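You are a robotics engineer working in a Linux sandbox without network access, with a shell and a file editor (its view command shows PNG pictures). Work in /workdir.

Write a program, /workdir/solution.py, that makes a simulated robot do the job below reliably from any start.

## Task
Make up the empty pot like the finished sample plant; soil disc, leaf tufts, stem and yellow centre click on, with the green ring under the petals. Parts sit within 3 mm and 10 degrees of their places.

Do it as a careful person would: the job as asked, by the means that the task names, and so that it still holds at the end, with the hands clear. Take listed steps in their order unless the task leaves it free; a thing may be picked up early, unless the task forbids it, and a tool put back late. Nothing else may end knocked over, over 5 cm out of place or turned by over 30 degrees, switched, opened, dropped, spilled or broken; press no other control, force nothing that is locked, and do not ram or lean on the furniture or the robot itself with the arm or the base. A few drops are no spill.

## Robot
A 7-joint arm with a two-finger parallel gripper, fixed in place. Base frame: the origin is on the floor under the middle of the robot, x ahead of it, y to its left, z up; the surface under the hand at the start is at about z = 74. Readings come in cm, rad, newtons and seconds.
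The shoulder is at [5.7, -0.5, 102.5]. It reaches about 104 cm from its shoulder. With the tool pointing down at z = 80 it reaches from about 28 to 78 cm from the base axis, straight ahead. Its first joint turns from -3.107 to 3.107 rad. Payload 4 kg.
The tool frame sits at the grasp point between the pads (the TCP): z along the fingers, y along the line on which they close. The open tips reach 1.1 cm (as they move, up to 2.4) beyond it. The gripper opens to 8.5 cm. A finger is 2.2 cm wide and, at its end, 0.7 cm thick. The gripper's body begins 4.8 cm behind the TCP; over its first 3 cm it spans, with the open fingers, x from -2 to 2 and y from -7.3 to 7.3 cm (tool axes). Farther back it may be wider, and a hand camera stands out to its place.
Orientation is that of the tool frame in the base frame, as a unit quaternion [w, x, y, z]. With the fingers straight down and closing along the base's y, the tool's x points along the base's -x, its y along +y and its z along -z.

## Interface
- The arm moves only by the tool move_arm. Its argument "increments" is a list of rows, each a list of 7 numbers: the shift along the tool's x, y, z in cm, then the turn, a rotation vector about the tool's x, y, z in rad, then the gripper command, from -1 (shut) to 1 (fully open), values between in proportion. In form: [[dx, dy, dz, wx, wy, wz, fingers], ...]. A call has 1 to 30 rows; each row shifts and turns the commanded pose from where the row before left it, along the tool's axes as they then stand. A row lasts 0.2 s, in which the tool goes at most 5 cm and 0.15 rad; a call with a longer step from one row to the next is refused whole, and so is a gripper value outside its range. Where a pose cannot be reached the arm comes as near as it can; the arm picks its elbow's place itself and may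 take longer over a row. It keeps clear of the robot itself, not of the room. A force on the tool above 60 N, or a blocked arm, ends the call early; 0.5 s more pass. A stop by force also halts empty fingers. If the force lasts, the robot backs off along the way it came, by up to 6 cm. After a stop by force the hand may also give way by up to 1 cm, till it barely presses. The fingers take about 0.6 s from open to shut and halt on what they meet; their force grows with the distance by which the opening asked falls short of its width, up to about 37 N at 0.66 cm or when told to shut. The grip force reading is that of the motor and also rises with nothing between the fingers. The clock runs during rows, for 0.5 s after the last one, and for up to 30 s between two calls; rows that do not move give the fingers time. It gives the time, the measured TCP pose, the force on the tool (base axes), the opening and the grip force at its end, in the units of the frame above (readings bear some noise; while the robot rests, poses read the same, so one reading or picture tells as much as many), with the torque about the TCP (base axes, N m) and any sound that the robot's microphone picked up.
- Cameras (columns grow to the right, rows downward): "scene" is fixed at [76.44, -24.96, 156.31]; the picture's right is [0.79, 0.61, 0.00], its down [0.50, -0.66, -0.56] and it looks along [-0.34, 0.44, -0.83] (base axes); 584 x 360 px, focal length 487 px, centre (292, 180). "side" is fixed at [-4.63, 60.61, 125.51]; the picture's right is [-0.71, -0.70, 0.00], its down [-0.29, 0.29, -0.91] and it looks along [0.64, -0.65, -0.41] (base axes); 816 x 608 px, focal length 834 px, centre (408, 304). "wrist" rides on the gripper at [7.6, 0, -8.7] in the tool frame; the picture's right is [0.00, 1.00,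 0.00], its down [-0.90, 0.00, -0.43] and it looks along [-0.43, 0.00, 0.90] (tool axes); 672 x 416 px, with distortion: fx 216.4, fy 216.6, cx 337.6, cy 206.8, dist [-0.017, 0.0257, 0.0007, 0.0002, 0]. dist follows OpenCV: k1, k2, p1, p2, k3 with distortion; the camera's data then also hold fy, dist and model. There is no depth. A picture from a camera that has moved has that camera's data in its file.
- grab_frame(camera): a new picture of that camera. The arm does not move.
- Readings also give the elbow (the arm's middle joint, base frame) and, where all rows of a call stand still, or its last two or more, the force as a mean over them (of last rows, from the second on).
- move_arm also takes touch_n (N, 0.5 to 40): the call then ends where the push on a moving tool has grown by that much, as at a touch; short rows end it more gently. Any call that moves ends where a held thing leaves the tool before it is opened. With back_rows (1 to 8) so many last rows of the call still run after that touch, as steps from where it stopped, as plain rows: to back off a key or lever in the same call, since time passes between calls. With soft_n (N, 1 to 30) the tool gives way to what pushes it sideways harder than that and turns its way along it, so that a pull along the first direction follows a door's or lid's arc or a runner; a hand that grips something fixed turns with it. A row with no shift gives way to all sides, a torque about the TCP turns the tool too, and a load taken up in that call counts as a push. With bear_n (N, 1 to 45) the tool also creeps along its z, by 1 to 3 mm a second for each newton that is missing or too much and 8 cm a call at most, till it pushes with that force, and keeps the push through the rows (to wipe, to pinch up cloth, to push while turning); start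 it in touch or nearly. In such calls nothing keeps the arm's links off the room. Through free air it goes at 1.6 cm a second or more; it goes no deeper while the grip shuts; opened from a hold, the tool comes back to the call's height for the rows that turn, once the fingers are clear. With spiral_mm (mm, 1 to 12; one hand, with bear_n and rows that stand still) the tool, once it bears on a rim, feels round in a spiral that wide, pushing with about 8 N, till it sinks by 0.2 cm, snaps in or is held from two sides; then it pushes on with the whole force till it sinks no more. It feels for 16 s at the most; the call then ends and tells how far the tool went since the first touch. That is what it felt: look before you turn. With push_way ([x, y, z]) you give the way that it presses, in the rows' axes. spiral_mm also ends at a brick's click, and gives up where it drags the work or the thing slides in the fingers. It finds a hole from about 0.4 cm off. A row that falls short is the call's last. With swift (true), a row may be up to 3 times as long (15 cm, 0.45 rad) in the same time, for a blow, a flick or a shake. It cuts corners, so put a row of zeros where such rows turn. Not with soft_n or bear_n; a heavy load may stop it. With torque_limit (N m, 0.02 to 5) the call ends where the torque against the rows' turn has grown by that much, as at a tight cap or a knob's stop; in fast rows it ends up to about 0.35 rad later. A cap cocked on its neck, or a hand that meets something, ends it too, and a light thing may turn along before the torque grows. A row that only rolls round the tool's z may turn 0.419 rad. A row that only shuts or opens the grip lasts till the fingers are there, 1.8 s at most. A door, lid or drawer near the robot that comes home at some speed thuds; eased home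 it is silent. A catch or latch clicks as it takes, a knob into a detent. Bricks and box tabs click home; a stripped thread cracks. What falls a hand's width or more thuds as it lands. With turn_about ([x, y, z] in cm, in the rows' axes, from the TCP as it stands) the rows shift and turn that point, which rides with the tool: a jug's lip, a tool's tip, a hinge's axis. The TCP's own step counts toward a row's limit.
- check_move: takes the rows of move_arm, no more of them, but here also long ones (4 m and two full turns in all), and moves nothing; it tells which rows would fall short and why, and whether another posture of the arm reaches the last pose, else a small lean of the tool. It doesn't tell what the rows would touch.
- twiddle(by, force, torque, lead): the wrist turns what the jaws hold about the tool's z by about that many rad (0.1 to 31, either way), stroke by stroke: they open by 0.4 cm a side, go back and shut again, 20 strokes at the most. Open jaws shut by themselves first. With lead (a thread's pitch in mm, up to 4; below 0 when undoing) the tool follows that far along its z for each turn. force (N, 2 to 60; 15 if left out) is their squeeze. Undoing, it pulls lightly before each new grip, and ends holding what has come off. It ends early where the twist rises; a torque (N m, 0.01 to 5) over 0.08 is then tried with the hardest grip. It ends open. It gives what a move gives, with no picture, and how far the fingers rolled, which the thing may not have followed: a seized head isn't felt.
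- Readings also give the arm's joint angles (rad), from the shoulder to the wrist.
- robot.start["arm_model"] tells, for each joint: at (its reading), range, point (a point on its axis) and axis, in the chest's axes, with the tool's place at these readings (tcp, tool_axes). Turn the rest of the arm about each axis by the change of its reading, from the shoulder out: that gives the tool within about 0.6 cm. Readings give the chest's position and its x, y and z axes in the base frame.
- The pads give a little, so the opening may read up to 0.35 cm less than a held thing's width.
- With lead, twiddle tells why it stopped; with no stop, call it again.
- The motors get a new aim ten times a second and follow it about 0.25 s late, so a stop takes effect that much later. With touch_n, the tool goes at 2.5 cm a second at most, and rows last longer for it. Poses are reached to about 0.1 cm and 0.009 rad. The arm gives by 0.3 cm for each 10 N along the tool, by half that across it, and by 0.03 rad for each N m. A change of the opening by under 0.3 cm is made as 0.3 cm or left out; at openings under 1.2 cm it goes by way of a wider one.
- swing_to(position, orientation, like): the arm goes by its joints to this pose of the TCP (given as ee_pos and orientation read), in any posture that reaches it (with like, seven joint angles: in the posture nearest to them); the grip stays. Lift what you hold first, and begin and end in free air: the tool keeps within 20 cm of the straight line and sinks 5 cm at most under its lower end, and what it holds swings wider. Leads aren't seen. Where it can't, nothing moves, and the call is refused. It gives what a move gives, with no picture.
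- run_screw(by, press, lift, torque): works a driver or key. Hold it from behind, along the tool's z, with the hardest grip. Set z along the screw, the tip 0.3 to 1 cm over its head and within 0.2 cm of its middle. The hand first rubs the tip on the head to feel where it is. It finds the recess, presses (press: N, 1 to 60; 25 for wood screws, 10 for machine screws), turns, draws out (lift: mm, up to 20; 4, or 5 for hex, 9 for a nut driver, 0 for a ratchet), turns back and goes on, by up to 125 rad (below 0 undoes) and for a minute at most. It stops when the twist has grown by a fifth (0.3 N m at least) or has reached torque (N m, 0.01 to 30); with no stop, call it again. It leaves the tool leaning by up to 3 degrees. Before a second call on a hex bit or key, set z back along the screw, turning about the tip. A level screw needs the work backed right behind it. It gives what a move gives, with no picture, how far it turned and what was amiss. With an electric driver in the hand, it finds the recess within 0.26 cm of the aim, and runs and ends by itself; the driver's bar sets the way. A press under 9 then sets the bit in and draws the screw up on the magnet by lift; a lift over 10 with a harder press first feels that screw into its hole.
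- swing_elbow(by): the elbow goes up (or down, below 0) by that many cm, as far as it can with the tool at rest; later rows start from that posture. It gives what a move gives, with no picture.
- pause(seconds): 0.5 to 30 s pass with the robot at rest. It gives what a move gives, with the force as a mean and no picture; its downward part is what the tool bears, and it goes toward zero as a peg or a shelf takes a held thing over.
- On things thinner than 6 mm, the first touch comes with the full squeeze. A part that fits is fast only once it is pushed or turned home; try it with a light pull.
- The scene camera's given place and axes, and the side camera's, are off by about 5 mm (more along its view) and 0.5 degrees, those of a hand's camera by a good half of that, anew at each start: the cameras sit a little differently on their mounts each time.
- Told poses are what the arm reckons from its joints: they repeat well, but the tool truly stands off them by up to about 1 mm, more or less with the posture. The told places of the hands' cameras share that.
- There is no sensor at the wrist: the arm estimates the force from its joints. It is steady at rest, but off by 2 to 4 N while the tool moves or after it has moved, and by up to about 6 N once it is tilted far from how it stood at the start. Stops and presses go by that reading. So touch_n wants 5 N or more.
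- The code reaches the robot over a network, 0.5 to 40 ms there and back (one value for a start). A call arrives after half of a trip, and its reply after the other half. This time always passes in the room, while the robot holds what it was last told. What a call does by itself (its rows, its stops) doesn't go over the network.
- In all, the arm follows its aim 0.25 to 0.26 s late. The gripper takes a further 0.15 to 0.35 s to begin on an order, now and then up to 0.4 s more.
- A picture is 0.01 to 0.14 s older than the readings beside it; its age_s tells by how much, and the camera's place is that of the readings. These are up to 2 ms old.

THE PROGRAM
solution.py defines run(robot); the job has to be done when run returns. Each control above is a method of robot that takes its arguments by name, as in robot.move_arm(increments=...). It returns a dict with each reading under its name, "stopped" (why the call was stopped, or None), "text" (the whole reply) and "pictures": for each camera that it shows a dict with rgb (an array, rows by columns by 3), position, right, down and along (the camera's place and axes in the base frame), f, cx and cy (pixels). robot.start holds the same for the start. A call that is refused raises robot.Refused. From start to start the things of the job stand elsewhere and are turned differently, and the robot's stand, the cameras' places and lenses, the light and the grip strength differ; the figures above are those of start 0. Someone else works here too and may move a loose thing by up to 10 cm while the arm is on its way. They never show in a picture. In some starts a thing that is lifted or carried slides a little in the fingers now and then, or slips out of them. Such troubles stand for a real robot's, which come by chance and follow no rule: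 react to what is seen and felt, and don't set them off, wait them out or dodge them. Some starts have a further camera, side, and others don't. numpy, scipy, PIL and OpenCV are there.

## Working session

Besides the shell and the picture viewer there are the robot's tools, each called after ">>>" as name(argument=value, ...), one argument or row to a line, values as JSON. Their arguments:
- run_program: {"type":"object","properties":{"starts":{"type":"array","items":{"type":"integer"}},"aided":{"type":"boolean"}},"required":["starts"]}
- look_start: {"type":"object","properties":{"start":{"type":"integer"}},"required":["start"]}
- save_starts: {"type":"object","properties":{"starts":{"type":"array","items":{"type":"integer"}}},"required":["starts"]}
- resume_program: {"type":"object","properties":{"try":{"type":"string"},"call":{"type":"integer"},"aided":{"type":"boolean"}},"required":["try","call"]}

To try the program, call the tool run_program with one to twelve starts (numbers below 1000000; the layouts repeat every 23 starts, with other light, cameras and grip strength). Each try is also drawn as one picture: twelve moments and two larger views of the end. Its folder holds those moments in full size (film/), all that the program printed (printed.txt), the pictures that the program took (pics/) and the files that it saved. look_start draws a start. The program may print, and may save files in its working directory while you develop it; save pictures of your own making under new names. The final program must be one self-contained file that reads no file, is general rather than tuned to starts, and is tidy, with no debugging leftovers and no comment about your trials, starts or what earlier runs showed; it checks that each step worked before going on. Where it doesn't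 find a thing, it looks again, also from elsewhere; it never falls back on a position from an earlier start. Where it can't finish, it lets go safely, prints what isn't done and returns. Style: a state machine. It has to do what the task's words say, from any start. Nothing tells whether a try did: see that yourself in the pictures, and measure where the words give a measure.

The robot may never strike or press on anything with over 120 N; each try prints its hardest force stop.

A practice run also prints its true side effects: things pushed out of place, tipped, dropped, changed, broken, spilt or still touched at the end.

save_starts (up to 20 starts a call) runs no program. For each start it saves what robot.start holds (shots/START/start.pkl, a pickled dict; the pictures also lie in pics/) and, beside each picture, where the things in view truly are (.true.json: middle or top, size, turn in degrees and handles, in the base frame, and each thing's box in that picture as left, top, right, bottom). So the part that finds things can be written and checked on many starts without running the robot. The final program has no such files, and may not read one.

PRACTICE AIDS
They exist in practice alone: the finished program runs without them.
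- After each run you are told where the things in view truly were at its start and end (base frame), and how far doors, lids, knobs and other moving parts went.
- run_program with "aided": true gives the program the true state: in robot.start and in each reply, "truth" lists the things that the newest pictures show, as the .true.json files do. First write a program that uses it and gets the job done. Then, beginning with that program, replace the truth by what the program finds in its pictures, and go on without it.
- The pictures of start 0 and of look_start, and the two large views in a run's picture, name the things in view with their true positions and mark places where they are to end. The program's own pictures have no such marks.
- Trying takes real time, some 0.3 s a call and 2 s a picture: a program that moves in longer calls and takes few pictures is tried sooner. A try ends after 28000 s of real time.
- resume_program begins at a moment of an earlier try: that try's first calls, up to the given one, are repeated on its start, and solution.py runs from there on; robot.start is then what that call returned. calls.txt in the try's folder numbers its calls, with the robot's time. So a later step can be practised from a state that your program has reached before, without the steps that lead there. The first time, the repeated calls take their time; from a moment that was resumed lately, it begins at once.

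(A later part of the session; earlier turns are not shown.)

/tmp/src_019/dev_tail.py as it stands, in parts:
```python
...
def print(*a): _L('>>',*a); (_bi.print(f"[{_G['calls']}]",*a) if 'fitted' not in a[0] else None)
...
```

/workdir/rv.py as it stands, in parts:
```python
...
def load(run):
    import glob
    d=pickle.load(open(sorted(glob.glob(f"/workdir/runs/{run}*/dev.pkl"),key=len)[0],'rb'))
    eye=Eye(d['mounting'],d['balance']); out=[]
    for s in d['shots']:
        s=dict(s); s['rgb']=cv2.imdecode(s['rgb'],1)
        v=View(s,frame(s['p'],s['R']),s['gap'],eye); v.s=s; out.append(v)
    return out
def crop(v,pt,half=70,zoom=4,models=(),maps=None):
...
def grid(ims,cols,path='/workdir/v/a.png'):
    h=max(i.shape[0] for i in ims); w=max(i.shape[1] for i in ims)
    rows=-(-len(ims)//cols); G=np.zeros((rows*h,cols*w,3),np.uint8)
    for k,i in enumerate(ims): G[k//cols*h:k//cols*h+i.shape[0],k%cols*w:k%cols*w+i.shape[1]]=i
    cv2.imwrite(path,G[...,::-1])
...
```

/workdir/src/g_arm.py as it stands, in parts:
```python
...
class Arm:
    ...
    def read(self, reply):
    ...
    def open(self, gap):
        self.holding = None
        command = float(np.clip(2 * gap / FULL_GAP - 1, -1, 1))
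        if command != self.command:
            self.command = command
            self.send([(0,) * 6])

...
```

```bash
cd /workdir && cat src/c_vision.py src/e_fit.py src/f_find.py
```

```text
# ---------------------------------------------------------------- pictures

WOOD_CHROMA = np.array([0.15, -0.50])

# Outlines in the plane (ln R/G, ln B/G) once the wood is balanced, and their edges' softness.
COLOURS = {
    'green': ([(0.0, -0.52), (-0.18, -0.28), (-1.5, -0.28), (-1.5, -2.4), (-0.9, -2.4), (-0.2, -0.95)], 0.05),
    'red': ([(0.48, 0.4), (2.4, 0.4), (2.4, -0.95), (0.8, -0.8), (0.48, -0.55)], 0.10),
    'yellow': ([(0.05, -0.70), (0.5, -0.70), (0.7, -1.2), (0.7, -2.4), (0.05, -2.4)], 0.05),
    'drab': ([(-0.08, 0.02), (0.42, 0.02), (0.42, -0.42), (0.1, -0.37), (-0.08, -0.22)], 0.02),
    'lime': ([(0.0, -0.75), (0.0, -2.8), (-0.6, -2.8), (-0.2, -0.95)], 0.03),
    'blue': ([(-0.1, 0.06), (-0.1, 0.95), (-1.5, 0.95), (-1.5, 0.06)], 0.04),
    'board': ([(-0.075, -0.04), (-0.27, -0.04), (-0.27, -0.25), (-0.075, -0.27)], 0.015),
    'wood': ([(0.05, -0.39), (0.28, -0.39), (0.28, -0.68), (0.05, -0.68)], 0.02),
}


def colour_table(outline, softness):
    table = np.zeros((400, 450), np.float32)
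    cv2.fillPoly(table, [np.int32(np.round((np.array(outline) + [2, 3]) * 100))], 1)
    return cv2.GaussianBlur(table, (0, 0), softness * 100)


COLOUR_TABLES = {name: colour_table(*entry) for name, entry in COLOURS.items()}


def chroma(rgb):
    logs = np.log(cv2.GaussianBlur(rgb.astype(np.float32), (0, 0), 0.7) + 4)
    return logs[..., [0, 2]] - logs[..., [1]]


def white_balance(rgb):
    """The shift of chroma that gives the table's wood its usual colour."""
    pixels = chroma(rgb)[rgb[..., 1] > 40]
    wood = np.array([0.12, -0.40])
    for reach in (0.2, 0.12, 0.08, 0.08):
        near = pixels[np.all(np.abs(pixels - wood) < [0.7 * reach, reach], axis=1)]
        if len(near):
            wood = np.median(near, axis=0)
    return WOOD_CHROMA - wood


def fill_highlights(colour_map):
    """Make each small patch of a colour map convex, as gloss leaves gaps in it."""
    for contour in cv2.findContours(np.uint8(colour_map > 0.7), cv2.RETR_EXTERNAL, cv2.CHAIN_APPROX_SIMPLE)[0]:
        if 30 < cv2.contourArea(cv2.convexHull(contour)) < 1200:
            cv2.fillConvexPoly(colour_map, cv2.convexHull(contour), 1)


@dataclass
class Eye:
    """What has been learnt of the wrist camera: its true mounting and its colour cast."""
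    mounting: np.ndarray = field(default_factory=lambda: np.eye(4))
    balance: np.ndarray = None


class View:
    """An undistorted wrist picture, with the pose and opening of the hand that took it."""

    def __init__(self, picture, tool, gap, eye):
        self.tool, self.gap, self.eye = tool, gap, eye
        self.told = frame(picture['position'],
                          np.array([picture['right'], picture['down'], picture['along']]).T)
        self.lens = np.array([[picture['f'], 0, picture['cx']],
                              [0, picture.get('fy', picture['f']), picture['cy']], [0, 0, 1]])
        distortion = np.array(picture.get('dist', np.zeros(5)), float)
        raw = np.ascontiguousarray(picture['rgb'], np.uint8)
        self.rgb = cv2.undistort(raw, self.lens, distortion)
        self.size = np.array(raw.shape[1::-1])
        self.free = cv2.undistort(np.ones(raw.shape[:2], np.float32), self.lens, distortion)
        hand = self.outline([place(tool, solid) for solid in hand_solids(gap)], 1)
        self.free = np.uint8(self.free > 0.99) * (1 - hand)
        self.load = None
        self.maps = {}

    @property
    def camera(self):
        return self.told @ self.eye.mounting

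    def matrix(self, mounting=None):
        camera = self.camera if mounting is None else self.told @ mounting
        return self.lens @ np.linalg.inv(camera)[:3]

    def project(self, points, mounting=None):
        return project(self.matrix(mounting), points)

    def ray(self, pixel):
        return unit(self.camera[:3, :3] @ np.linalg.solve(self.lens, [pixel[0], pixel[1], 1]))

    def colour(self, name):
        """How much each pixel looks like this colour, from 0 to 1."""
        if name == 'hole':
            grey = cv2.GaussianBlur(np.float32(self.rgb.max(axis=2)), (0, 0), 0.7) + 4
            round_about = cv2.morphologyEx(grey, cv2.MORPH_CLOSE, cv2.getStructuringElement(cv2.MORPH_ELLIPSE, (15, 15)))
            return np.clip((0.88 - grey / round_about) / 0.25, 0, 1)
        if name not in self.maps:
            index = np.float32((chroma(self.rgb) + self.eye.balance + [2, 3]) * 100)
            self.maps[name] = cv2.remap(COLOUR_TABLES[name], index, None, cv2.INTER_LINEAR)
            if name == 'yellow':
                fill_highlights(self.maps[name])
        return self.maps[name]

    def outline(self, solids, margin):
        """A mask of the pixels that these solids cover, widened by a margin in pixels."""
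        mask = np.zeros(self.size[::-1], np.uint8)
        matrix = self.matrix()
        for solid in solids:
            if np.max(solid @ matrix[2, :3] + matrix[2, 3]) > 1:
                fill(mask, project(matrix, solid), 1)
        return cv2.dilate(mask, np.ones((2 * margin + 1, 2 * margin + 1), np.uint8))


def project(matrix, points):
    pixels = np.asarray(points, float) @ matrix[:, :3].T + matrix[:, 3]
    return pixels[..., :2] / np.maximum(pixels[..., 2:], 0.5)


def fill(canvas, pixels, value):
    corners = np.int32(np.round(np.clip(pixels, -20000, 20000) * 16))
    cv2.fillConvexPoly(canvas, cv2.convexHull(corners), value, shift=4)


def sample(image, pixels):
    return map_coordinates(image, [pixels[..., 1], pixels[..., 0]], order=1, mode='nearest')


def mounting_of(vector):
    return frame(vector[:3], turn(vector[3:]))


# Edges of an open finger pad that stand out against the table: ends and number of samples.
PAD_EDGES = [((0.82, 4.4, 1.1), (0.82, 4.8, 1.1), 6),
             ((0.7, 4.265, 1.1), (-0.7, 4.265, 1.1), 12),
             ((-1.1, 4.265, 0.7), (-1.1, 4.265, -2.2), 20)]


def calibrate(views):
    """The camera's true mounting, from the open pads in views with different backgrounds."""
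    view = views[0]
    grey = cv2.GaussianBlur(np.mean([v.rgb[..., 0] for v in views], axis=0), (0, 0), 0.7)
    points, normals = [], []
    for side in ([1, 1, 1], [1, -1, 1]):
        middle = view.project(place(view.tool, np.multiply([0, 4.5, -0.5], side)), np.eye(4))
        for start, end, count in PAD_EDGES:
            edge = place(view.tool, np.linspace(start, end, count) * side)
            pixels = view.project(edge, np.eye(4))
            normal = unit((pixels[-1] - pixels[0])[::-1] * [1, -1])
            points.append(edge)
            normals += [normal * np.sign(normal @ (pixels[0] - middle))] * count
    points, normals = np.vstack(points), np.array(normals)

    def contrast(shift):
        pixels = view.project(points, frame(shift))
        outer, inner = sample(grey, pixels + normals), sample(grey, pixels - normals)
        return np.sum((outer - inner) / (outer + inner + 10))

    across = np.arange(-1, 1.01, 0.08)
    error = np.r_[max(box(across, across, np.arange(-0.9, 0.91, 0.3)), key=contrast), 0, 0, 0]
    offsets = np.arange(-3, 3.01, 0.1)
    for _ in range(3):
        pixels = view.project(points, mounting_of(error))
        steps = [sample(grey, pixels + normals * (t + 1)) - sample(grey, pixels + normals * (t - 1))
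                 for t in offsets]
        found = pixels + normals * offsets[np.argmax(steps, axis=0), None]

        def misfit(x):
            off = np.sum((view.project(points, mounting_of(x)) - found) * normals, axis=1)
            return np.r_[off / 0.5, x[:3] / 0.3, x[3:] / 0.002]

        error = least_squares(misfit, error, loss='soft_l1').x
    return mounting_of(error)


# ---------------------------------------------------------------- fitting models to pictures

class Patch:
    """The piece of one view in which a model is compared with the colour maps.

    A model is a list of (colour, strength, solid); later solids are painted over earlier ones.
    Where a solid of no fixed colour (None) shows, the picture is left out of the comparison.
    """

    def __init__(self, view, model, pose, others, margin):
        self.model, self.matrix = model, view.matrix()
        self.points = np.vstack([solid for _, _, solid in model])
        self.cuts = np.cumsum([len(solid) for _, _, solid in model])[:-1]
        self.colours = sorted({colour for colour, _, _ in model if colour})
        pixels = view.project(place(pose, self.points))
        self.low = np.clip(pixels.min(axis=0) - margin, 0, view.size).astype(int)
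        high = np.clip(pixels.max(axis=0) + margin, 0, view.size).astype(int)
        self.size = high - self.low
        self.usable = self.size.min() > 8 and place(seen_from(view.camera, pose), [0, 0, 0])[2] > 3
        if self.usable:
            window = np.s_[self.low[1]:high[1], self.low[0]:high[0]]
            hidden = [solid for other in others if other.confuses(view, pose, self.colours)
                      for solid in other.solids()]
            self.weight = np.float32(view.free[window] * (1 - view.outline(hidden, 2)[window]))
            if view.load is not None:
                self.weight *= 1 - view.load[window]
            self.seen = [view.colour(colour)[window] for colour in self.colours]
            self.fine = 2 if self.size.prod() > 15000 else 4
            self.weight *= 1 - cv2.dilate(np.uint8(self.draw(pose, [None])[0] > 0.5), np.ones((5, 5), np.uint8))

    def draw(self, pose, colours=None):
        pixels = (project(self.matrix @ pose, self.points) - self.low + 0.5) * self.fine - 0.5
        pieces = np.split(pixels, self.cuts)
        drawings = []
        for colour in colours or self.colours:
            canvas = np.zeros(self.size[::-1] * self.fine, np.uint8)
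            for (own, strength, _), piece in zip(self.model, pieces):
                fill(canvas, piece, int(250 * strength) if own == colour else 0)
            drawings.append(cv2.resize(canvas, tuple(self.size), interpolation=cv2.INTER_AREA) / np.float32(250))
        return drawings

    def misfit(self, pose, blur):
        step = max(1, int(blur))
        layers = [cv2.GaussianBlur(self.weight * (drawn - seen), (0, 0), blur)[::step, ::step]
                  for drawn, seen in zip(self.draw(pose), self.seen)]
        return np.ravel(layers) * step * np.sqrt(2.8 * blur)

    def overlap(self, pose):
        """Pixel counts of what model and picture share, of the model, and of both together."""
        counts = np.zeros(3)
        for drawn, seen in zip(self.draw(pose), self.seen):
            near = cv2.dilate(np.uint8(drawn > 0), np.ones((9, 9), np.uint8)) * self.weight
            counts += [np.sum(near * layer) for layer in (np.minimum(drawn, seen), drawn, np.maximum(drawn, seen))]
        return counts


def patches_of(model, pose, views, others=(), margin=8):
    return [p for p in (Patch(view, model, pose, others, margin) for view in views) if p.usable]


def agreement(patches, pose):
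    """How well a model at this pose matches the pictures, from 0 to 1."""
    shared, _, both = sum((patch.overlap(pose) for patch in patches), np.zeros(3))
    return shared / (both + 10)


def spun_to_match(model, pose, views, others):
    """The pose turned, by up to an eighth of a turn, to where the model's green pieces show."""
    green = [solid for solid in model if solid[0] == 'green']
    poses = [pose @ frame(axes=turn(UP * angle)) for angle in np.arange(-9, 9) * np.pi / 36]
    return max(poses, key=lambda turned: agreement(patches_of(green, turned, views, others), turned))


def fit(model, pose, views, shift, tilt=0.0, spin=0.0, others=(), pivot=None, axes=np.eye(3), blurs=(4, 2, 1)):
    """Refine a pose so that the model matches the views; gives the pose and the agreement.

    shift and tilt tell how far the pose may be off along and about the given axes, and spin how
    far about the part's own axis; a zero keeps that one fixed. others: things to look past.
    """
    spread = np.r_[shift, np.multiply(tilt, np.ones(3)), spin]
    free = np.flatnonzero(spread)
    extent = np.vstack([solid for _, _, solid in model])
    pivot = extent.mean(axis=0) * UP if pivot is None else np.asarray(pivot, float)
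    size = np.linalg.norm(extent - pivot, axis=1).max()
    nudge = np.r_[[0.06] * 3, [0.08 / size] * 3, 0.08 / np.hypot(*extent[:, :2].T).max()]

    def moved(x):
        turned = turn(axes @ x[3:6]) @ pose[:3, :3] @ turn(UP * x[6])
        return frame(place(pose, pivot) + axes @ x[:3] - turned @ pivot, turned)

    x, patches = np.zeros(7), []
    for blur in blurs:
        patches = patches_of(model, moved(x), views, others, 6 + 3 * blur)
        if not patches:
            return pose, 0.0

        def misfit(y):
            return np.concatenate([p.misfit(moved(y), blur) for p in patches] + [y[free] / spread[free]])

        now = misfit(x)
        for _ in range(5):
            probes = np.diag(nudge * max(1, blur / 2))[free]
            slopes = np.array([(misfit(x + d) - misfit(x - d)) / 2 for d in probes])
            step = -np.linalg.solve(slopes @ slopes.T, slopes @ now) @ probes
            trials = [(x + gain * step, misfit(x + gain * step)) for gain in (0.5, 1, 2)]
            best, then = min(trials, key=lambda trial: trial[1] @ trial[1])
            if then @ then >= now @ now:
                break
            x, now = best, then
            if np.max(np.abs(step) / nudge) < 0.15 * blur:
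                break
    return moved(x), agreement(patches, moved(x))


# ---------------------------------------------------------------- finding things

class Plan:
    """A map of the work area seen from above, and the kit's board on it."""

    def __init__(self, origin, low, high, cell):
        self.cell = cell
        self.corner = origin @ frame([low[0], low[1], 0])
        self.size = tuple(int((b - a) / cell) for a, b in zip(low, high))
        self.board = origin
        self.table = np.ones(self.size[::-1], np.uint8)

    def mark_table(self, views):
        """Leave out whatever lies beyond the table's edges."""
        surface = self.occupied(views, 'wood', TABLE_Z) | self.occupied(views, 'board', BOARD_Z)
        blobs = self.blobs(surface, 1.5)
        if blobs:
            self.table[:] = 0
            fill(self.table, place(np.linalg.inv(self.corner), blobs[0])[:, :2] / self.cell, 1)

    def points(self, mask):
        return place(self.corner, np.c_[columns, rows, 0 * rows] * self.cell)

    def votes(self, views, colours, z):
        """For each cell, how many views show one of these colours at this height."""
        plane = frame([0, 0, z]) @ self.corner @ np.diag([self.cell, self.cell, 1, 1])
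        total = np.zeros(self.size[::-1], np.float32)
        rows, columns = np.indices(total.shape)
        for view in views:
            warp = (view.matrix() @ plane)[:, [0, 1, 3]]
            picture = np.float32(sum(view.colour(colour) for colour in colours) * view.free)
            ahead = warp[2, 0] * columns + warp[2, 1] * rows + warp[2, 2] > 1
            total += ahead * cv2.warpPerspective(picture, warp, self.size,
                                                 flags=cv2.WARP_INVERSE_MAP | cv2.INTER_LINEAR)
        return total

    def occupied(self, views, colour, z):
        """Cells that show this colour at this height and through which the ground hardly ever shows."""
        found = self.votes(views, [colour], z)
        clear = self.votes(views, [name for name in ('wood', 'board') if name != colour], z)
        return self.table * ((found > min(1.2, 0.55 * len(views))) & (found > 2.2 * clear))

    def blobs(self, mask, thinnest=0.0):
        """The points of each connected patch of a mask, the largest first."""
        width = 2 * int(thinnest / self.cell / 2) + 1
        mask = cv2.morphologyEx(mask, cv2.MORPH_CLOSE, np.ones((min(width, 5),) * 2, np.uint8))
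        mask = cv2.morphologyEx(mask, cv2.MORPH_OPEN, cv2.getStructuringElement(cv2.MORPH_ELLIPSE, (width, width)))
        count, labels = cv2.connectedComponents(mask)
        return sorted((self.points(labels == k) for k in range(1, count)), key=len, reverse=True)

    def inside(self, points):
        """How far these points lie inside the board's edge (below 0: outside)."""
        local = place(np.linalg.inv(self.board), points)[..., :2]
        return np.min(BOARD_SIZE / 2 - np.abs(local), axis=-1)

    def ground(self, points):
        return np.where(self.inside(points) > 0, BOARD_Z, TABLE_Z)


def find_board(views):
    """The board's frame (x across it, away from the robot) and the size of what was seen of it."""
    plan = Plan(np.eye(4), (-120, -120), (120, 120), 0.3)
    found, bare = plan.votes(views, ['board'], BOARD_Z), plan.votes(views, ['wood'], BOARD_Z)
    blobs = plan.blobs(np.uint8(found > 0.4 + bare), 2.0)
    if not blobs or len(blobs[0]) * plan.cell ** 2 < 150:
        return None, np.zeros(2)
    centre, size, angle = cv2.minAreaRect(np.float32(blobs[0][:, :2]))
    heading = np.radians(angle) + (np.pi / 2 if size[0] > size[1] else 0)
    heading += np.pi if level(heading)[:2] @ centre < 0 else 0
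    edge = plan.points((found > 0.5) & (cv2.blur(np.float32(found > bare), (3, 3)) < 0.8) & (cv2.blur(bare, (5, 5)) > 0.3))

    def misfit(x):
        plan.board = frame([x[0], x[1], 0], turn(UP * x[2]))
        return np.r_[plan.inside(edge) - 0.1, 0.1 * (x[:2] - centre), x[2] - heading]

    misfit(least_squares(misfit, [*centre, heading], loss='cauchy', f_scale=0.3).x)
    return plan.board, np.sort(size)


def find_clutter(plan, views):
    """The dish, the ball in it, and the sample plant, which stands beyond the board."""
    clutter = [Clutter(points, 0.4, BOARD_Z + 2.3)
               for points in plan.blobs(plan.occupied(views, 'blue', BOARD_Z + 2), 1.0)]
    for points in plan.blobs(plan.occupied(views, 'lime', BOARD_Z + 4), 2.0):
        width = min(cv2.minAreaRect(np.float32(points[:, :2]))[1])
        clutter.append(Clutter(points.mean(axis=0)[None], width / 2 + 0.6, BOARD_Z + 7.1))
    for points in plan.blobs(plan.occupied(views, 'green', TABLE_Z + 11.5), 1.0):
        if place(np.linalg.inv(plan.board), points.mean(axis=0))[0] > BOARD_SIZE[0] / 2 + 2:
            clutter.append(Clutter(points, 6.5, TABLE_Z + 23))
    return clutter


def resting_poses(kind, points, ground):
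    """The ways in which a part may stand or lie on the patch of these points."""
    centre = points.mean(axis=0) * [1, 1, 0] + ground * UP
    spins = [turn(UP * kind.period * k / 3) for k in range(3 if kind.period else 1)]
    poses = [frame(centre, spin) for spin in spins]
    if kind in (SEPALS, PETALS, CENTRE):
        poses += [frame(centre + kind.height * UP, spin @ turn([np.pi, 0, 0])) for spin in spins]

    def lying(middle, heading, rise=0.0, spin=np.eye(3)):
        axes = turn(UP * heading) @ turn([0, np.pi / 2 - rise, 0]) @ spin
        return frame(middle - axes[:, 2] * kind.height / 2, axes)

    if kind in (SEPALS, CENTRE):
        poses += [lying(centre + kind.radius * UP, heading, spin=spin)
                  for heading in np.arange(12) * np.pi / 6 for spin in spins]
    if kind in (TUFT, STEM) and len(points) > 10:
        offsets = (points - centre) * [1, 1, 0]
        along = np.linalg.svd(offsets, full_matrices=False)[2][0]
        low, high = np.min(offsets @ along), np.max(offsets @ along)
        if high - low > 0.4 * kind.height:
            rise, lift = (0.17, 1.2) if kind is TUFT else (0.0, 0.6)
            middle = centre + along * (low + high) / 2 + lift * UP
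            poses += [lying(middle, bearing(along * way), rise) for way in (1, -1)]
    return poses


def settle(kind, pose, views, others, plan):
    """Fit a loose part; it scores nothing unless it rests on the ground in a possible way."""
    spin = 0.3 if kind.period else 0
    if 1 < lean(pose) < 2:
        rise = 0.08 if kind is TUFT else 0
        axes = turn(UP * bearing(pose[:, 2]))
        pose, score = fit(kind.model, pose, views, (1, 1, 0.2), (0, rise, 0.3), spin, others, axes=axes)
    else:
        tilt = 0.15 if kind in (POT, DISC, PETALS) else 0
        pose, score = fit(kind.model, pose, views, (1, 1, 0.4), (tilt, tilt, 0), spin, others)
        if kind is DISC:
            pose = spun_to_match(kind.model, pose, views, others)
            pose, score = fit(kind.model, pose, views, (1, 1, 0.4), (tilt, tilt, 0), spin, others, blurs=(2, 1))
    inside = plan.inside(pose[:3, 3])
    propped = -kind.radius - 0.3 < inside < 0.7
    if lean(pose) < (0.04 if propped or kind is POT else 0.11):
        ground = plan.ground(pose[:3, 3])
        if abs(inside) < 0.6:
            ground = min(TABLE_Z, BOARD_Z, key=lambda z: abs(z - pose[2, 3]))
        if abs(pose[2, 3] - ground) < 0.8:
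            upright = frame(pose[:3, 3] * [1, 1, 0] + ground * UP, turn(UP * bearing(pose[:, 0])))
            pose, score = fit(kind.model, upright, views, (0.5, 0.5, 0), 0, spin, others, blurs=(2, 1))
    lowest = min(solid[:, 2].min() for solid in Thing(kind, pose).solids())
    resting = TABLE_Z - 1.3 < lowest < plan.ground(pose[:3, 3]) + 0.9
    return pose, score * (resting and not 0.45 < lean(pose) < 1.1)


def oddness(thing, plan):
    """A small handicap for the less likely of two poses that look almost the same.

    Parts mostly stand upright, and one that has toppled off the board has its top away from it.
    """
    fell_off = -2.5 < plan.inside(thing.middle) < 0 and 1 < lean(thing.pose) < 2
    towards_board = plan.inside(thing.middle + thing.pose[:3, 2]) - plan.inside(thing.middle)
    return 0.02 * lean(thing.pose) + (0.02 * towards_board if fell_off else 0)


def find(kinds, views, plan, others=(), near=None):
    """All parts of these kinds that the views show, the best match first."""
    candidates = []
    for kind in dict.fromkeys(kinds):
        slices = {POT: (7.0,), DISC: (0.8,)}.get(kind, (0.5, 1.1))
        mask = np.max([plan.occupied(views, kind.colour, ground + z)
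                       for ground in (TABLE_Z, BOARD_Z) for z in slices], axis=0)
        for points in plan.blobs(mask, kind.radius if kind.colour == 'drab' else 0):
            centre, area = points.mean(axis=0), len(points) * plan.cell ** 2
            if (not 0.1 * kind.radius ** 2 < area < 8 * kind.radius ** 2 + 40
                    or (near is not None and apart(centre, near) > 16)
                    or any(isinstance(other, Clutter) and other.covers(centre) for other in others)):
                continue
            poses = resting_poses(kind, points, plan.ground(centre))
            scores = [agreement(patches_of(kind.model, pose, views, others), pose) for pose in poses]
            tried = []
            for score, pose in sorted(zip(scores, poses), key=lambda entry: -entry[0]):
                if score > max(0.15, 0.7 * max(scores)) and all(pose[:3, 2] @ axis < 0.7 for axis in tried):
                    tried.append(pose[:3, 2])
                    candidates.append(Thing(kind, *settle(kind, pose, views, others, plan)))
    things = []
    for thing in sorted(candidates, key=lambda candidate: oddness(candidate, plan) - candidate.score):
        taken = any(other.kind.colour == thing.kind.colour
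                    and apart(other.middle, thing.middle) < max(2.5, other.kind.radius) for other in things)
        if thing.score > (0.7 if thing.kind.colour == 'drab' else 0.45) and not taken:
            things.append(thing)
    return things
```

```bash
cd /workdir && cat lg.sh rv.py xp.py; ./lg.sh 022_start32 280 330
```

```text
#!/bin/bash
# lg.sh run from to : log lines between two call numbers
awk -v a=$2 -v b=$3 '{ if (match($0,/^   #[0-9]+/)) { n=substr($0,5,RLENGTH-4)+0 } if (n>=a && n<=b) print }' /workdir/runs/$1/log.txt | sed 's/stopped in row.*/TOUCH/; s/mean force: [^;]*//; s/q7=[^ ]* q3=[^ ]*//' | cut -c1-${4:-200}
"""load views of a dev run"""
import pickle, sys, numpy as np, cv2
from lib import *
import lib
np.set_printoptions(precision=2,suppress=True,linewidth=200)
NM={'empty flower pot':POT,'soil disc':DISC,'leaf tuft':TUFT,'flower stem':STEM,'sepal ring':SEPALS,'petal ring':PETALS,'flower centre':CENTRE}
def load(run):
    import glob
    d=pickle.load(open(sorted(glob.glob(f"/workdir/runs/{run}*/dev.pkl"),key=len)[0],'rb'))
    eye=Eye(d['mounting'],d['balance']); out=[]
    for s in d['shots']:
        s=dict(s); s['rgb']=cv2.imdecode(s['rgb'],1)
        v=View(s,frame(s['p'],s['R']),s['gap'],eye); v.s=s; out.append(v)
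    return out
def crop(v,pt,half=70,zoom=4,models=(),maps=None):
    c=v.project(pt); x0,y0=int(c[0]-half),int(c[1]-half)
    img=v.rgb if maps is None else np.uint8(np.dstack([v.colour(m)*255 for m in (maps*3)[:3]]))
    if maps is None: img=np.uint8(255*(img/255.)**0.7)
    M=np.float32([[zoom,0,-x0*zoom+zoom/2-.5],[0,zoom,-y0*zoom+zoom/2-.5]])
    im=cv2.warpAffine(img,M,(2*half*zoom,2*half*zoom),flags=cv2.INTER_CUBIC)
    for solids,col in models:
        for s in solids:
            p=(v.project(s)-[x0,y0])*zoom+zoom/2-.5
            cv2.polylines(im,[cv2.convexHull(np.int32(np.round(p*16)))],True,col,1,cv2.LINE_AA,4)
    return im
def grid(ims,cols,path='/workdir/v/a.png'):
    h=max(i.shape[0] for i in ims); w=max(i.shape[1] for i in ims)
    rows=-(-len(ims)//cols); G=np.zeros((rows*h,cols*w,3),np.uint8)
    for k,i in enumerate(ims): G[k//cols*h:k//cols*h+i.shape[0],k%cols*w:k%cols*w+i.shape[1]]=i
    cv2.imwrite(path,G[...,::-1])
def sol(kind,pose): return [place(pose,s) for _,_,s in kind.model]
import numpy as np
from scipy.spatial.transform import Rotation as Ro
class X:
    def __init__(s,robot):
        s.r=robot; s.d=robot.start; s.g=-1; s.show('start')
    @property
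    def R(s):
        w,x,y,z=s.d['orientation']; return Ro.from_quat([x,y,z,w]).as_matrix()
    @property
    def F(s): return np.array(s.d['force'])
    def show(s,tag):
        d=s.d; m=[l for l in d['text'].split('\n') if l.startswith(('heard','mean','stopped','the tool'))]
        print(tag,d['ee_pos'],d['force'],'T',d['torque'],d['finger_gap'],' ; '.join(x[:60] for x in m)); s.t=d['text']
    def mv(s,v,n=1,tag='mv',still=0,**k):
        u=s.R.T@np.array(v,float)/n
        s.d=s.r.move_arm(increments=[[*map(float,u),0,0,0,s.g]]*n+[[0]*6+[s.g]]*still,**k); s.show(tag+str(np.round(v,2))+str(k or ''))
    def bear(s,f,n=5,way=(0,0,-1),**k):
        s.d=s.r.move_arm(increments=[[0]*6+[s.g]]*n,bear_n=f,push_way=[float(x) for x in s.R.T@np.array(way)],**k); s.show(f'bear{f}')
    def tr(s):
        d=s.r.grab_frame(camera='scene'); p=[t for t in d['truth'] if 'empty' in t['name']][0]['centre']
        print([(t['name'][-4:],t['centre'][2],t['tilt']) for t in d['truth'] if abs(t['centre'][0]-p[0])<1 and abs(t['centre'][1]-p[1])<1])
    def pull(s):
        s.mv([0,0,max(0,s.F[2])*0.065]); s.mv([0,0,0.5]); s.mv([0,0,0.5]); s.tr()
   #280 1r  [55.76, -0.21, 76.5] F[1.3, -0.6, 2.2] g1.15   
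   #281 4r {'touch_n': 25} [55.73, -0.22, 78.02] F[0.6, -1.4, -2.1] g1.15   
   #282 1r  [55.7, -0.24, 80.52] F[0.8, -0.7, -1.7] g1.15   
    held [-7.07 -0.06  8.19] [ 0.72  0.01 -0.7 ] stem [60.04 -1.25 79.58] lean 90 h167 err [ 0.04 -0.05  0.28] tilt 92
== lay_flat stem t=449.6 call=282
   #283 28r  [50.59, -5.14, 87.29] F[1.2, 1.1, 1.1] g1.15   
   #284 14r {'touch_n': 5} [50.62, -5.11, 84.73] F[0.0, 1.2, 4.2] g1.15   
   #285 1r  [50.63, -5.11, 84.73] F[0.5, 1.2, 2.5] g1.15   
   #286 1r  [50.6, -5.12, 84.61] F[-0.2, 0.3, 1.1] g2.83   
   #287 2r  [50.54, -5.1, 90.41] F[-0.3, 0.3, 0.1] g2.83   
== inspect stem t=462.4 call=287
   #288 20r  [47.98, 1.79, 92.65] F[0.3, -0.1, -1.2] g2.83   
   #289 pic 60
   #290 11r  [47.92, -10.22, 92.61] F[0.4, 0.9, 0.9] g2.83   
   #291 pic 61
    stem [50.91 -4.18 80.33] lean 0 h0 err [0.01 0.02 0.03] tilt 0
== grasp stem t=469.9 call=291
   #292 8r  [50.89, -4.17, 89.56] F[0.3, 0.6, 1.1] g2.83   
   #293 pic 62
      fit n=4 v=1 score 0.82 moved [-0.07 -0.06  0.  ] rot [0. 0. 0.]
   #294 1r  [50.82, -4.31, 89.59] F[0.1, -0.1, 0.8] g2.83   
   #295 13r {'touch_n': 7} [50.82, -4.2, 84.64] F[-1.4, 0.4, -0.5] g2.83   
   #296 1r  [50.82, -4.19, 84.65] F[-1.4, 0.5, -0.4] g1.15   
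   #297 1r  [50.82, -4.2, 84.65] F[-1.4, 0.4, -0.3] g1.15   
   #298 4r {'touch_n': 25} [50.86, -4.16, 86.2] F[-1.5, -0.3, 1.5] g1.15   
   #299 1r  [50.86, -4.14, 88.71] F[-1.4, -0.7, -0.3] g1.15   
    held [-0.03 -0.06 10.64] [ 0.    0.01 -1.  ] stem [50.88 -4.14 84.39] lean 0 h34 err [-0.02 -0.04 -0.01] tilt 0
== aim stem t=480.2 call=299
   #300 17r  [60.91, 11.45, 101.26] F[-0.1, 0.0, 0.2] g1.15   
   #301 pic 63
   #302 4r  [61.58, -0.53, 101.33] F[-0.9, 0.2, 0.2] g1.15   
   #303 pic 64
      fit n=21 v=2 score 0.81 moved [ 0.08 -0.02  0.  ] rot [ 0.    0.   -0.45]
      fit n=3 v=1 score 0.90 moved [ 0.03  0.03 -0.  ] rot [ 0.16 -0.17 -0.  ]
    held [ 0.   -0.09 10.64] [ 0.    0.01 -1.  ] stem [61.58 -0.53 97.01] lean 0 h-8 err [-0.02 -0.03  0.01] tilt 0
    seat [61.33  5.45 83.3 ] vs pot [0. 0. 0.] pot [61.33  5.45 78.65] lean 0 h0 err [ 0.03 -0.05  0.05] tilt 0
== insert stem t=485.6 call=303
   #304 2r  [61.34, 5.3, 101.4] F[0.2, -0.5, -0.6] g1.15  rel [ 0.   -0.17  7.46] 
   #305 2r  [61.3, 5.61, 95.49] F[-0.2, -0.9, 0.8] g1.15  rel [-0.02  0.18  1.55] 
   #306 1r  [61.3, 5.36, 95.58] F[-0.8, -0.3, 0.5] g1.15  rel [-0.03 -0.07  1.64] 
   #307 1r  [61.4, 5.49, 95.47] F[-0.8, -0.5, 0.0] g1.15  rel [0.08 0.06 1.53] 
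   #308 12r {'touch_n': 5.0} [61.42, 5.46, 94.08] F[-0.4, 0.4, 0.9] g1.15  rel [0.09 0.01 0.14] TOUCH
   #309 4r {'bear_n': 8} [61.44, 5.46, 94.06] F[0.6, 0.3, 8.6] g1.15  rel [0.18 0.02 0.12] 
   #310 1r  [61.47, 5.45, 94.09] F[0.2, 0.4, 8.2] g1.15  rel [ 0.16 -0.01  0.15] 
   #311 4r {'bear_n': 10} [61.46, 5.46, 94.09] F[0.4, 0.1, 9.5] g1.15  rel [0.18 0.   0.15] 
   #312 4r {'bear_n': 12} [61.6, 5.45, 94.04] F[-0.8, 0.5, 10.5] g1.15  rel [0.36 0.01 0.1 ] 
   #313 4r {'bear_n': 14} [61.64, 5.45, 94.02] F[-1.2, 0.4, 13.7] g1.15  rel [0.4  0.   0.08] 
   #314 4r {'bear_n': 16} [61.58, 5.46, 93.97] F[-1.2, 0.3, 15.3] g1.15  rel [0.36 0.02 0.03] ; heard: snap
   #315 1r  [61.37, 5.43, 93.96] F[0.0, -0.5, 0.5] g1.15  rel [ 0.08 -0.    0.02] 
== release stem t=499.8 call=315
   #316 1r  [61.37, 5.43, 93.96] F[-0.5, -0.9, -0.2] g2.04   
   #317 3r  [61.41, 5.51, 100.67] F[0.6, 0.8, 0.2] g2.04   
   #318 pic 65
      fit n=25 v=1 score 0.78 moved [0.02 0.04 0.  ] rot [0.   0.   0.11]
      fit n=4 v=1 score 0.89 moved [-0.02 -0.02  0.  ] rot [0. 0. 0.]
>> stem fitted
== choose  t=502.7 call=318
== inspect green ring t=502.7 call=318
   #319 22r  [65.86, -6.49, 94.43] F[-1.1, -0.6, -0.1] g2.04   out of reach, approached as far as the arm can: row 11 (row 11: joint 6, 7 at its end (1 is at the shoulder); short by 1.9 cm and 0.087 r
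>> inspect: the arm fell short of its goal
== recover green ring t=506.6 call=319
   #320 2r  [65.71, -6.48, 96.07] F[-0.1, -0.5, -0.8] g2.04   out of reach, approached as far as the arm can: row 1 (row 1: joint 6, 7 at its end (1 is at the shoulder); short by 0.9 cm and 0.0 rad)
== survey green ring t=507.3 call=320
   #321 1r  [65.71, -6.47, 96.06] F[0.3, -1.7, -0.2] g8.48   
   #322 17r  [47.81, -22.82, 101.94] F[-0.3, -0.1, 1.1] g8.48   
   #323 pic 66
   #324 15r  [67.9, -22.96, 102.11] F[-1.3, -0.1, -0.2] g8.48   
   #325 pic 67
   #326 18r  [68.01, 4.05, 101.91] F[1.1, 0.3, 1.4] g8.48   
   #327 pic 68
   #328 18r  [68.07, 24.85, 101.95] F[-1.9, -2.2, -0.4] g8.48   out of reach, approached as far as the arm can: row 13 (row 13: joint 7 at its end (1 is at the shoulder); short by 0.5 cm and 0.0 rad)
>> survey: the arm fell short of its goal
== recover green ring t=524.6 call=328
   #329 1r  [67.95, 24.9, 102.25] F[-0.6, -1.2, -0.4] g8.48   out of reach, approached as far as the arm can: row 1 (row 1: joint 7 at its end (1 is at the shoulder); short by 1.7 cm and 0.0 rad)
== survey green ring t=525.3 call=329
   #330 30r  [48.18, -22.99, 102.12] F[-0.9, 0.8, -0.6] g8.48   
```

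```bash
cd /workdir && ./lg.sh 022_start30 395 432; ls runs/022_start30 runs/022_start30/film
```

```text
   #395 pic 69
    petal ring [ 63.27 -10.67  75.65] lean 0 h0 err [ 0.07  0.13 -0.05] tilt 0
== inspect petal ring t=566.0 call=395
   #396 13r  [57.56, -7.25, 86.49] F[-0.8, 0.1, -0.2] g6.78   
   #397 pic 70
   #398 7r  [54.29, -9.93, 82.38] F[-1.2, -1.6, 0.9] g6.78   
   #399 pic 71
   #400 9r  [59.8, -16.51, 82.38] F[-0.8, 0.3, 1.7] g6.78   
   #401 pic 72
    petal ring [ 63.17 -10.8   75.65] lean 0 h0 err [-0.03 -0.   -0.05] tilt 0
== grasp petal ring t=574.1 call=401
   #402 8r  [63.26, -10.76, 79.63] F[0.8, 1.0, 1.0] g6.78   
   #403 pic 73
      fit n=13 v=1 score 0.97 moved [-0.08  0.01  0.  ] rot [0. 0. 0.]
   #404 1r  [63.04, -10.83, 79.62] F[0.8, 0.3, 0.8] g6.78   
   #405 6r {'touch_n': 7} [63.1, -10.8, 77.39] F[1.7, -0.6, 2.4] g6.78   
   #406 1r  [63.11, -10.81, 77.43] F[1.6, -0.7, 2.1] g5.06   
   #407 1r  [63.11, -10.81, 77.43] F[1.4, -0.6, 2.1] g5.06   
   #408 4r {'touch_n': 25} [63.13, -10.73, 78.93] F[1.2, -0.1, 0.2] g5.06   
   #409 1r  [63.11, -10.81, 81.39] F[0.8, -0.1, -0.1] g5.06   
    held [-0.02 -0.01  2.49] [ 0.    0.01 -1.  ] petal ring [ 63.1  -10.81  79.65] lean 0 h-92 err [-0.1  -0.01  0.05] tilt 0
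== aim petal ring t=584.2 call=409
   #410 21r  [63.18, -6.35, 96.62] F[0.4, -1.5, 0.4] g3.46   TOUCH
>> aim: the part slipped out of the fingers
== recover petal ring t=586.2 call=410
   #411 2r  [63.19, -6.33, 101.62] F[-0.4, 0.4, 1.0] g0.0   
== survey petal ring t=587.2 call=411
   #412 1r  [63.18, -6.36, 101.65] F[-0.3, 0.2, 1.0] g8.48   
   #413 14r  [47.22, -18.31, 101.9] F[0.3, -0.2, -0.4] g8.48   
   #414 pic 74
   #415 15r  [67.33, -18.66, 101.92] F[-1.0, -2.1, 0.2] g8.48   
   #416 pic 75
   #417 18r  [67.53, 8.12, 102.03] F[0.4, -0.4, 0.6] g8.48   
   #418 pic 76
   #419 18r  [68.22, 35.3, 101.92] F[-0.3, -0.2, -0.3] g8.48   
   #420 pic 77
   #421 15r  [48.15, 35.64, 102.05] F[-0.8, 0.2, -0.7] g8.48   
   #422 pic 78
   #423 18r  [47.66, 8.66, 101.93] F[0.5, 1.3, 0.9] g8.48   
   #424 pic 79
    pot [63.78  3.23 78.65] lean 0 h0 err [-0.02 -0.07  0.05] tilt 0
    petal ring [59.07 -3.04 74.64] lean 1 h-3 err [-0.13 -0.04 -1.06] tilt 180
    yellow centre [76.9  -4.07 75.78] lean 0 h0 err [ 0.   -0.07 -0.02] tilt 0
    cpu 3.1
== choose  t=612.1 call=424
== inspect petal ring t=612.1 call=424
   #425 13r  [56.61, 3.21, 89.73] F[0.7, -0.2, 1.6] g8.51   
   #426 pic 80
   #427 11r  [50.06, -2.53, 82.84] F[-0.5, -0.5, 1.9] g8.48   
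   #428 pic 81
   #429 9r  [55.68, -8.83, 81.43] F[0.4, 1.2, 0.5] g8.48   
   #430 pic 82
    petal ring [59.14 -2.97 74.57] lean 2 h47 err [-0.06  0.03 -1.13] tilt 180
== grasp petal ring t=623.2 call=430
>> grasp: no free way to take the petal ring
== recover petal ring t=623.2 call=430
   #431 2r  [55.67, -8.84, 86.5] F[0.6, -0.2, -0.9] g8.48   
== survey petal ring t=624.9 call=431
   #432 15r  [47.38, -18.43, 102.04] F[1.0, 0.5, -1.3] g8.48   
runs/022_start30:
calls.txt
dev.pkl
film
film.png
log.txt
pics
printed.txt
solution.py

runs/022_start30/film:
00_0s.png
01_32s.png
02_92s.png
03_117s.png
04_146s.png
05_188s.png
06_268s.png
07_334s.png
08_413s.png
09_514s.png
10_703s.png
11_795s.png
```

```bash
cd /workdir && grep -n "^   #2[5-9][0-9]\|^   #3[0-3][0-9]" runs/022_start32/log.txt | grep -o "#[0-9]* \|q7=[^ ]* q3=[^ ]*" | paste -s | cut -c1-2500; grep "#319" runs/022_start32/log.txt; sed -n 1,5p runs/022_start32/calls.txt | cut -c1-300; python3 -c "
from rv import *
V=load('022_start30')
grid([crop(V[i],[59.2,-3,75.7],60,4) for i in (73,79,80,81,82)][1:],4)
"
```

```text
#250 	q7=0.09 q3=0.42	#251 	q7=0.08 q3=0.42	#252 	q7=0.08 q3=0.43	#253 	q7=0.06 q3=0.43	#254 	q7=0.06 q3=0.43	#255 	q7=0.76 q3=0.43	#256 	#257 	q7=0.55 q3=0.41	#258 	#259 	q7=0.11 q3=0.44	#260 	#261 	q7=-0.39 q3=0.45	#262 	#263 	q7=-0.55 q3=0.51	#264 	#265 	q7=0.01 q3=0.63	#266 	#267 	q7=0.17 q3=0.57	#268 	#269 	q7=0.39 q3=0.52	#270 	#271 	q7=0.46 q3=0.54	#272 	#273 	q7=0.46 q3=0.54	#274 	q7=2.03 q3=0.91	#275 	q7=2.11 q3=0.90	#276 	#277 	q7=2.11 q3=0.90	#278 	q7=2.10 q3=0.86	#279 	q7=2.10 q3=0.86	#280 	q7=2.10 q3=0.86	#281 	q7=2.11 q3=0.88	#282 	q7=2.12 q3=0.91	#283 	q7=-0.60 q3=0.20	#284 	q7=-0.54 q3=0.18	#285 	q7=-0.54 q3=0.18	#286 	q7=-0.54 q3=0.18	#287 	q7=-0.66 q3=0.21	#288 	q7=-2.75 q3=0.87	#289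 	#290 	q7=-2.40 q3=0.98	#291 	#292 	q7=-2.50 q3=0.95	#293 	#294 	q7=-2.50 q3=0.96	#295 	q7=-2.44 q3=0.90	#296 	q7=-2.44 q3=0.90	#297 	q7=-2.44 q3=0.90	#298 	q7=-2.47 q3=0.91	#299 	q7=-2.50 q3=0.94	#300 	q7=-2.85 q3=1.08	#301 	#302 	q7=-2.63 q3=1.08	#303 	#304 	q7=-2.76 q3=1.07	#305 	q7=-2.71 q3=1.06	#306 	q7=-2.71 q3=1.06	#307 	q7=-2.71 q3=1.06	#308 	q7=-2.69 q3=1.05	#309 	q7=-2.69 q3=1.06	#310 	q7=-2.69 q3=1.05	#311 	q7=-2.69 q3=1.06	#312 	q7=-2.69 q3=1.05	#313 	q7=-2.69 q3=1.05	#314 	q7=-2.69 q3=1.06	#315 	q7=-2.69 q3=1.06	#316 	q7=-2.69 q3=1.06	#317 	q7=-2.74 q3=1.09	#318 	#319 	q7=-3.06 q3=2.01	#320 	q7=-3.06 q3=1.99	#321 	q7=-3.06 q3=1.99	#322 	q7=-1.73 q3=1.75	#323 	#324 	q7=-2.29 q3=1.52	#325 	#326 	q7=-2.60 q3=1.65	#327 	#328 	q7=-3.06 q3=1.91	#329 	q7=-3.06 q3=1.87	#330 	q7=-1.73 q3=1.75	#331 	#332 	q7=-2.29 q3=1.52	#333 	#334 	q7=-2.60 q3=1.65	#335 	#336 	q7=-3.06 q3=1.95	#337 	q7=-3.06 q3=1.94	#338 	q7=-1.72 q3=1.77	#339 
   #319 22r  [65.86, -6.49, 94.43] F[-1.1, -0.6, -0.1] g2.04 q7=-3.06 q3=2.01  out of reach, approached as far as the arm can: row 11 (row 11: joint 6, 7 at its end (1 is at the shoulder); short by 1.9 cm and 0.087 rad)
1 1.0 s move_arm
2 8.0 s swing_to
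3 8.0 s grab_frame
4 10.5 s move_arm
5 10.5 s grab_frame
```

View /workdir/v/a.png

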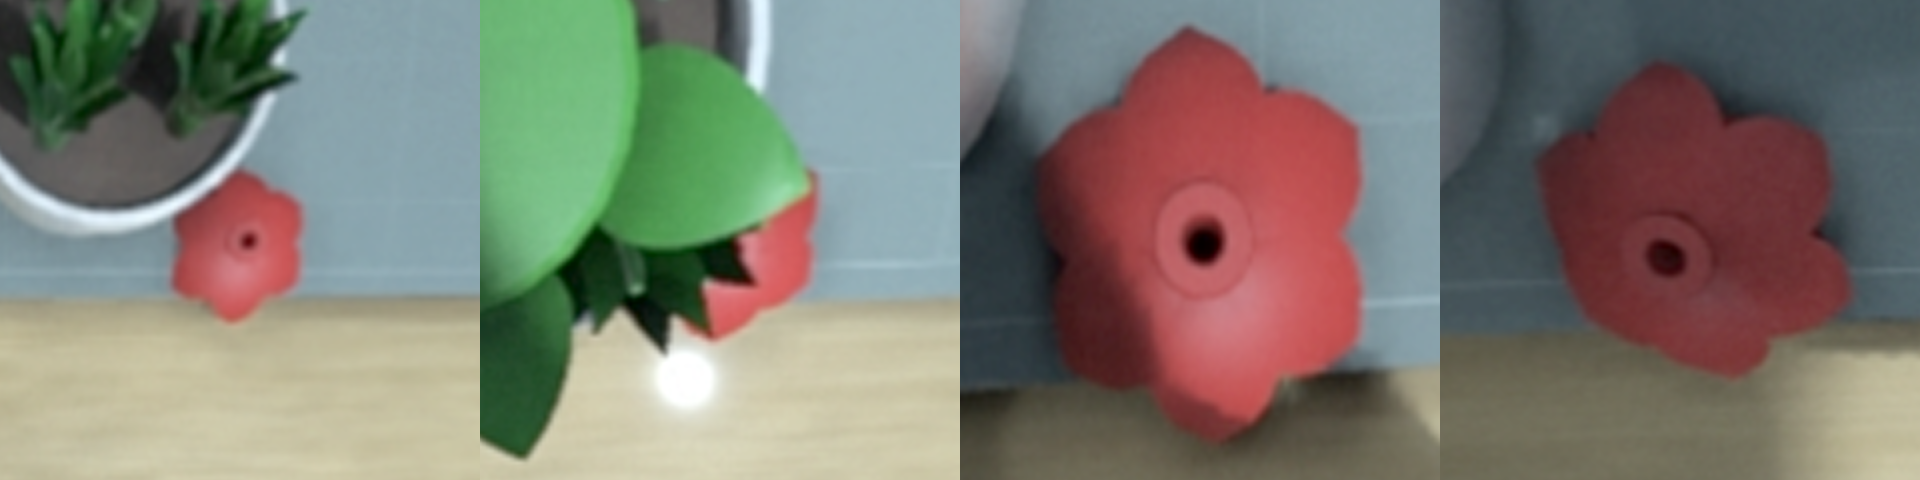

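```bash
cd /workdir && for f in runs/*/log.txt; do grep -B3 -H "slipped out" $f | grep -v "^--" | cut -c1-210 | sed 's/runs\///; s/log.txt//'; done | head -80; ls runs | wc -l
```

```text
019_start16/-   #289 1r  [55.58, -5.31, 86.96] F[2.6, 0.7, 23.9] g3.4 q7=-2.12 q3=0.98 rel [ 0.17  0.11 -1.44] 
019_start16/-   #290 4r {'bear_n': 28} [55.57, -5.3, 86.72] F[1.5, 0.1, 25.7] g3.4 q7=-2.13 q3=0.99 rel [ 0.18  0.11 -1.68] mean force: [1.98, -0.27, 25.42]
019_start16/-   #291 4r {'bear_n': 30} [55.51, -5.22, 85.61] F[0.5, 0.9, 14.0] g2.72 q7=-2.14 q3=1.00 rel [ 0.04  0.12 -2.79] mean force: [1.49, 0.44, 18.44]
019_start16/:>> insert: the part slipped out of the fingers
021_start7/-    held [-2.28 -0.01  6.7 ] [ 0.39  0.   -0.92] leaf tuft [76.22 34.31 82.85] lean 0 h27 err [-0.08  0.01  0.05] tilt 0
021_start7/-== lay_flat leaf tuft t=395.6 call=300
021_start7/-   #301 19r  [60.08, 35.44, 91.54] F[2.0, -1.6, -0.1] g0.0 q7=0.69 q3=0.27  stopped in row 11: the held thing left the tool; the commanded pose is now the measured one
021_start7/:>> lay_flat: the part slipped out of the fingers
022_start28/-   #65 1r  [64.25, 28.04, 82.23] F[-0.8, 0.3, 0.4] g3.29 q7=-0.07 q3=-0.31  mean force: [-0.74, 0.35, 0.36]
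022_start28/-   #66 4r {'touch_n': 25} [64.26, 28.0, 83.69] F[-0.3, 0.4, -1.9] g2.95 q7=-0.07 q3=-0.31  
022_start28/-   #67 1r  [64.25, 28.03, 86.22] F[-0.1, 0.4, 0.2] g2.57 q7=-0.06 q3=-0.32  
022_start28/:>> grasp: the part slipped out of the fingers
022_start30/-    held [-0.02 -0.01  2.49] [ 0.    0.01 -1.  ] petal ring [ 63.1  -10.81  79.65] lean 0 h-92 err [-0.1  -0.01  0.05] tilt 0
022_start30/-== aim petal ring t=584.2 call=409
022_start30/-   #410 21r  [63.18, -6.35, 96.62] F[0.4, -1.5, 0.4] g3.46 q7=-0.15 q3=-0.52  stopped in row 8: the held thing left the tool; the commanded pose is now the measured one
022_start30/:>> aim: the part slipped out of the fingers
022_start32/-    held [-0.98 -0.05 10.58] [ 0.1   0.01 -1.  ] stem [ 72.79 -11.51  85.2 ] lean 0 h-7 err [-0.11 -0.01  0.1 ] tilt 0
022_start32/-== aim stem t=387.2 call=251
022_start32/-   #252 20r  [67.68, -1.72, 98.0] F[0.6, 0.1, 0.0] g0.0 q7=0.08 q3=0.43  stopped in row 9: the held thing left the tool; the commanded pose is now the measured one
022_start32/:>> aim: the part slipped out of the fingers
55
```

```bash
cd /workdir && python3 - <<'E'
import re,glob,numpy as np
for f in sorted(glob.glob('runs/02[0-2]*/log.txt')):
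    q=np.array([[float(a),float(b)] for a,b in re.findall(r'q7=(\S+) q3=(\S+)',open(f).read())])
    print(f[5:-8],'q7',q[:,0].min(),q[:,0].max(),'q3',q[3:,1].min(),q[3:,1].max(),'last',q[-1,1], 'short', open(f).read().count('out of reach'))
E
cat runs/022_start32/printed.txt | head -30 | cut -c1-200; ls runs/022_start32/pics | head
```

```text
020_start0 q7 -2.04 2.56 q3 -0.51 0.71 last -0.07 short 0
020_start1 q7 -2.05 2.33 q3 -0.29 0.85 last 0.12 short 0
020_start16 q7 -2.44 2.03 q3 -0.58 0.67 last 0.0 short 0
020_start2 q7 -1.93 2.16 q3 -0.39 0.76 last 0.34 short 0
020_start3 q7 -2.72 2.01 q3 -0.97 0.87 last 0.11 short 0
020_start4 q7 -2.11 2.53 q3 -0.44 0.73 last 0.02 short 0
020_start6 q7 -2.78 -0.12 q3 0.31 0.56 last 0.31 short 0
020_start7 q7 -2.74 -0.17 q3 0.44 0.76 last 0.44 short 0
021_start13 q7 -1.96 2.21 q3 -0.36 0.78 last 0.1 short 0
021_start18 q7 -1.81 2.49 q3 -0.11 1.19 last 0.46 short 0
021_start19 q7 -2.75 1.89 q3 -0.94 0.29 last -0.26 short 0
021_start20 q7 -2.07 2.55 q3 -0.53 0.75 last 0.04 short 0
021_start21 q7 -2.72 2.13 q3 -0.84 0.52 last -0.05 short 0
021_start22 q7 -1.97 2.5 q3 -0.21 0.95 last 0.2 short 0
021_start6 q7 -2.78 2.58 q3 0.11 1.39 last 0.47 short 0
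021_start7 q7 -2.74 2.59 q3 0.01 1.15 last 0.7 short 0
021_start9 q7 -2.02 2.44 q3 -0.48 0.72 last 0.14 short 0
022_start28 q7 -2.44 2.17 q3 -0.64 0.53 last 0.02 short 0
022_start29 q7 -2.27 2.05 q3 -0.75 0.51 last -0.02 short 0
022_start30 q7 -2.15 2.48 q3 -1.18 0.53 last 0.36 short 0
022_start31 q7 -2.0 2.65 q3 -0.56 0.61 last -0.02 short 0
022_start32 q7 -3.07 2.3 q3 -0.22 2.01 last 1.84 short 28
022_start33 q7 -1.86 2.49 q3 -0.4 0.9 last 0.12 short 0
022_start34 q7 -1.91 2.48 q3 -0.26 0.89 last 0.17 short 0
022_start37 q7 -1.99 2.5 q3 -0.6 0.62 last -0.04 short 0
022_start38 q7 -1.89 2.5 q3 -0.43 0.84 last 0.11 short 0
022_start40 q7 -2.01 2.46 q3 -0.42 0.79 last -0.0 short 0
[45] the soil disc did not go in
[252] aim: the part slipped out of the fingers
[319] inspect: the arm fell short of its goal
[328] survey: the arm fell short of its goal
[336] survey: the arm fell short of its goal
[344] survey: the arm fell short of its goal
[352] survey: the arm fell short of its goal
[361] survey: the arm fell short of its goal
[370] survey: the arm fell short of its goal
[378] survey: the arm fell short of its goal
[386] survey: the arm fell short of its goal
[394] survey: the arm fell short of its goal
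[402] survey: the arm fell short of its goal
[411] survey: the arm fell short of its goal
[420] survey: the arm fell short of its goal
[429] survey: the arm fell short of its goal
[429] not done: green ring, petal ring, yellow centre
[430] give_up: the arm fell short of its goal
clock 750.1 calls 430 cpu 47
000_scene.json
000_scene.png
000_side.json
000_side.png
000_wrist.json
000_wrist.png
004_wrist.json
004_wrist.png
006_wrist.json
006_wrist.png
```

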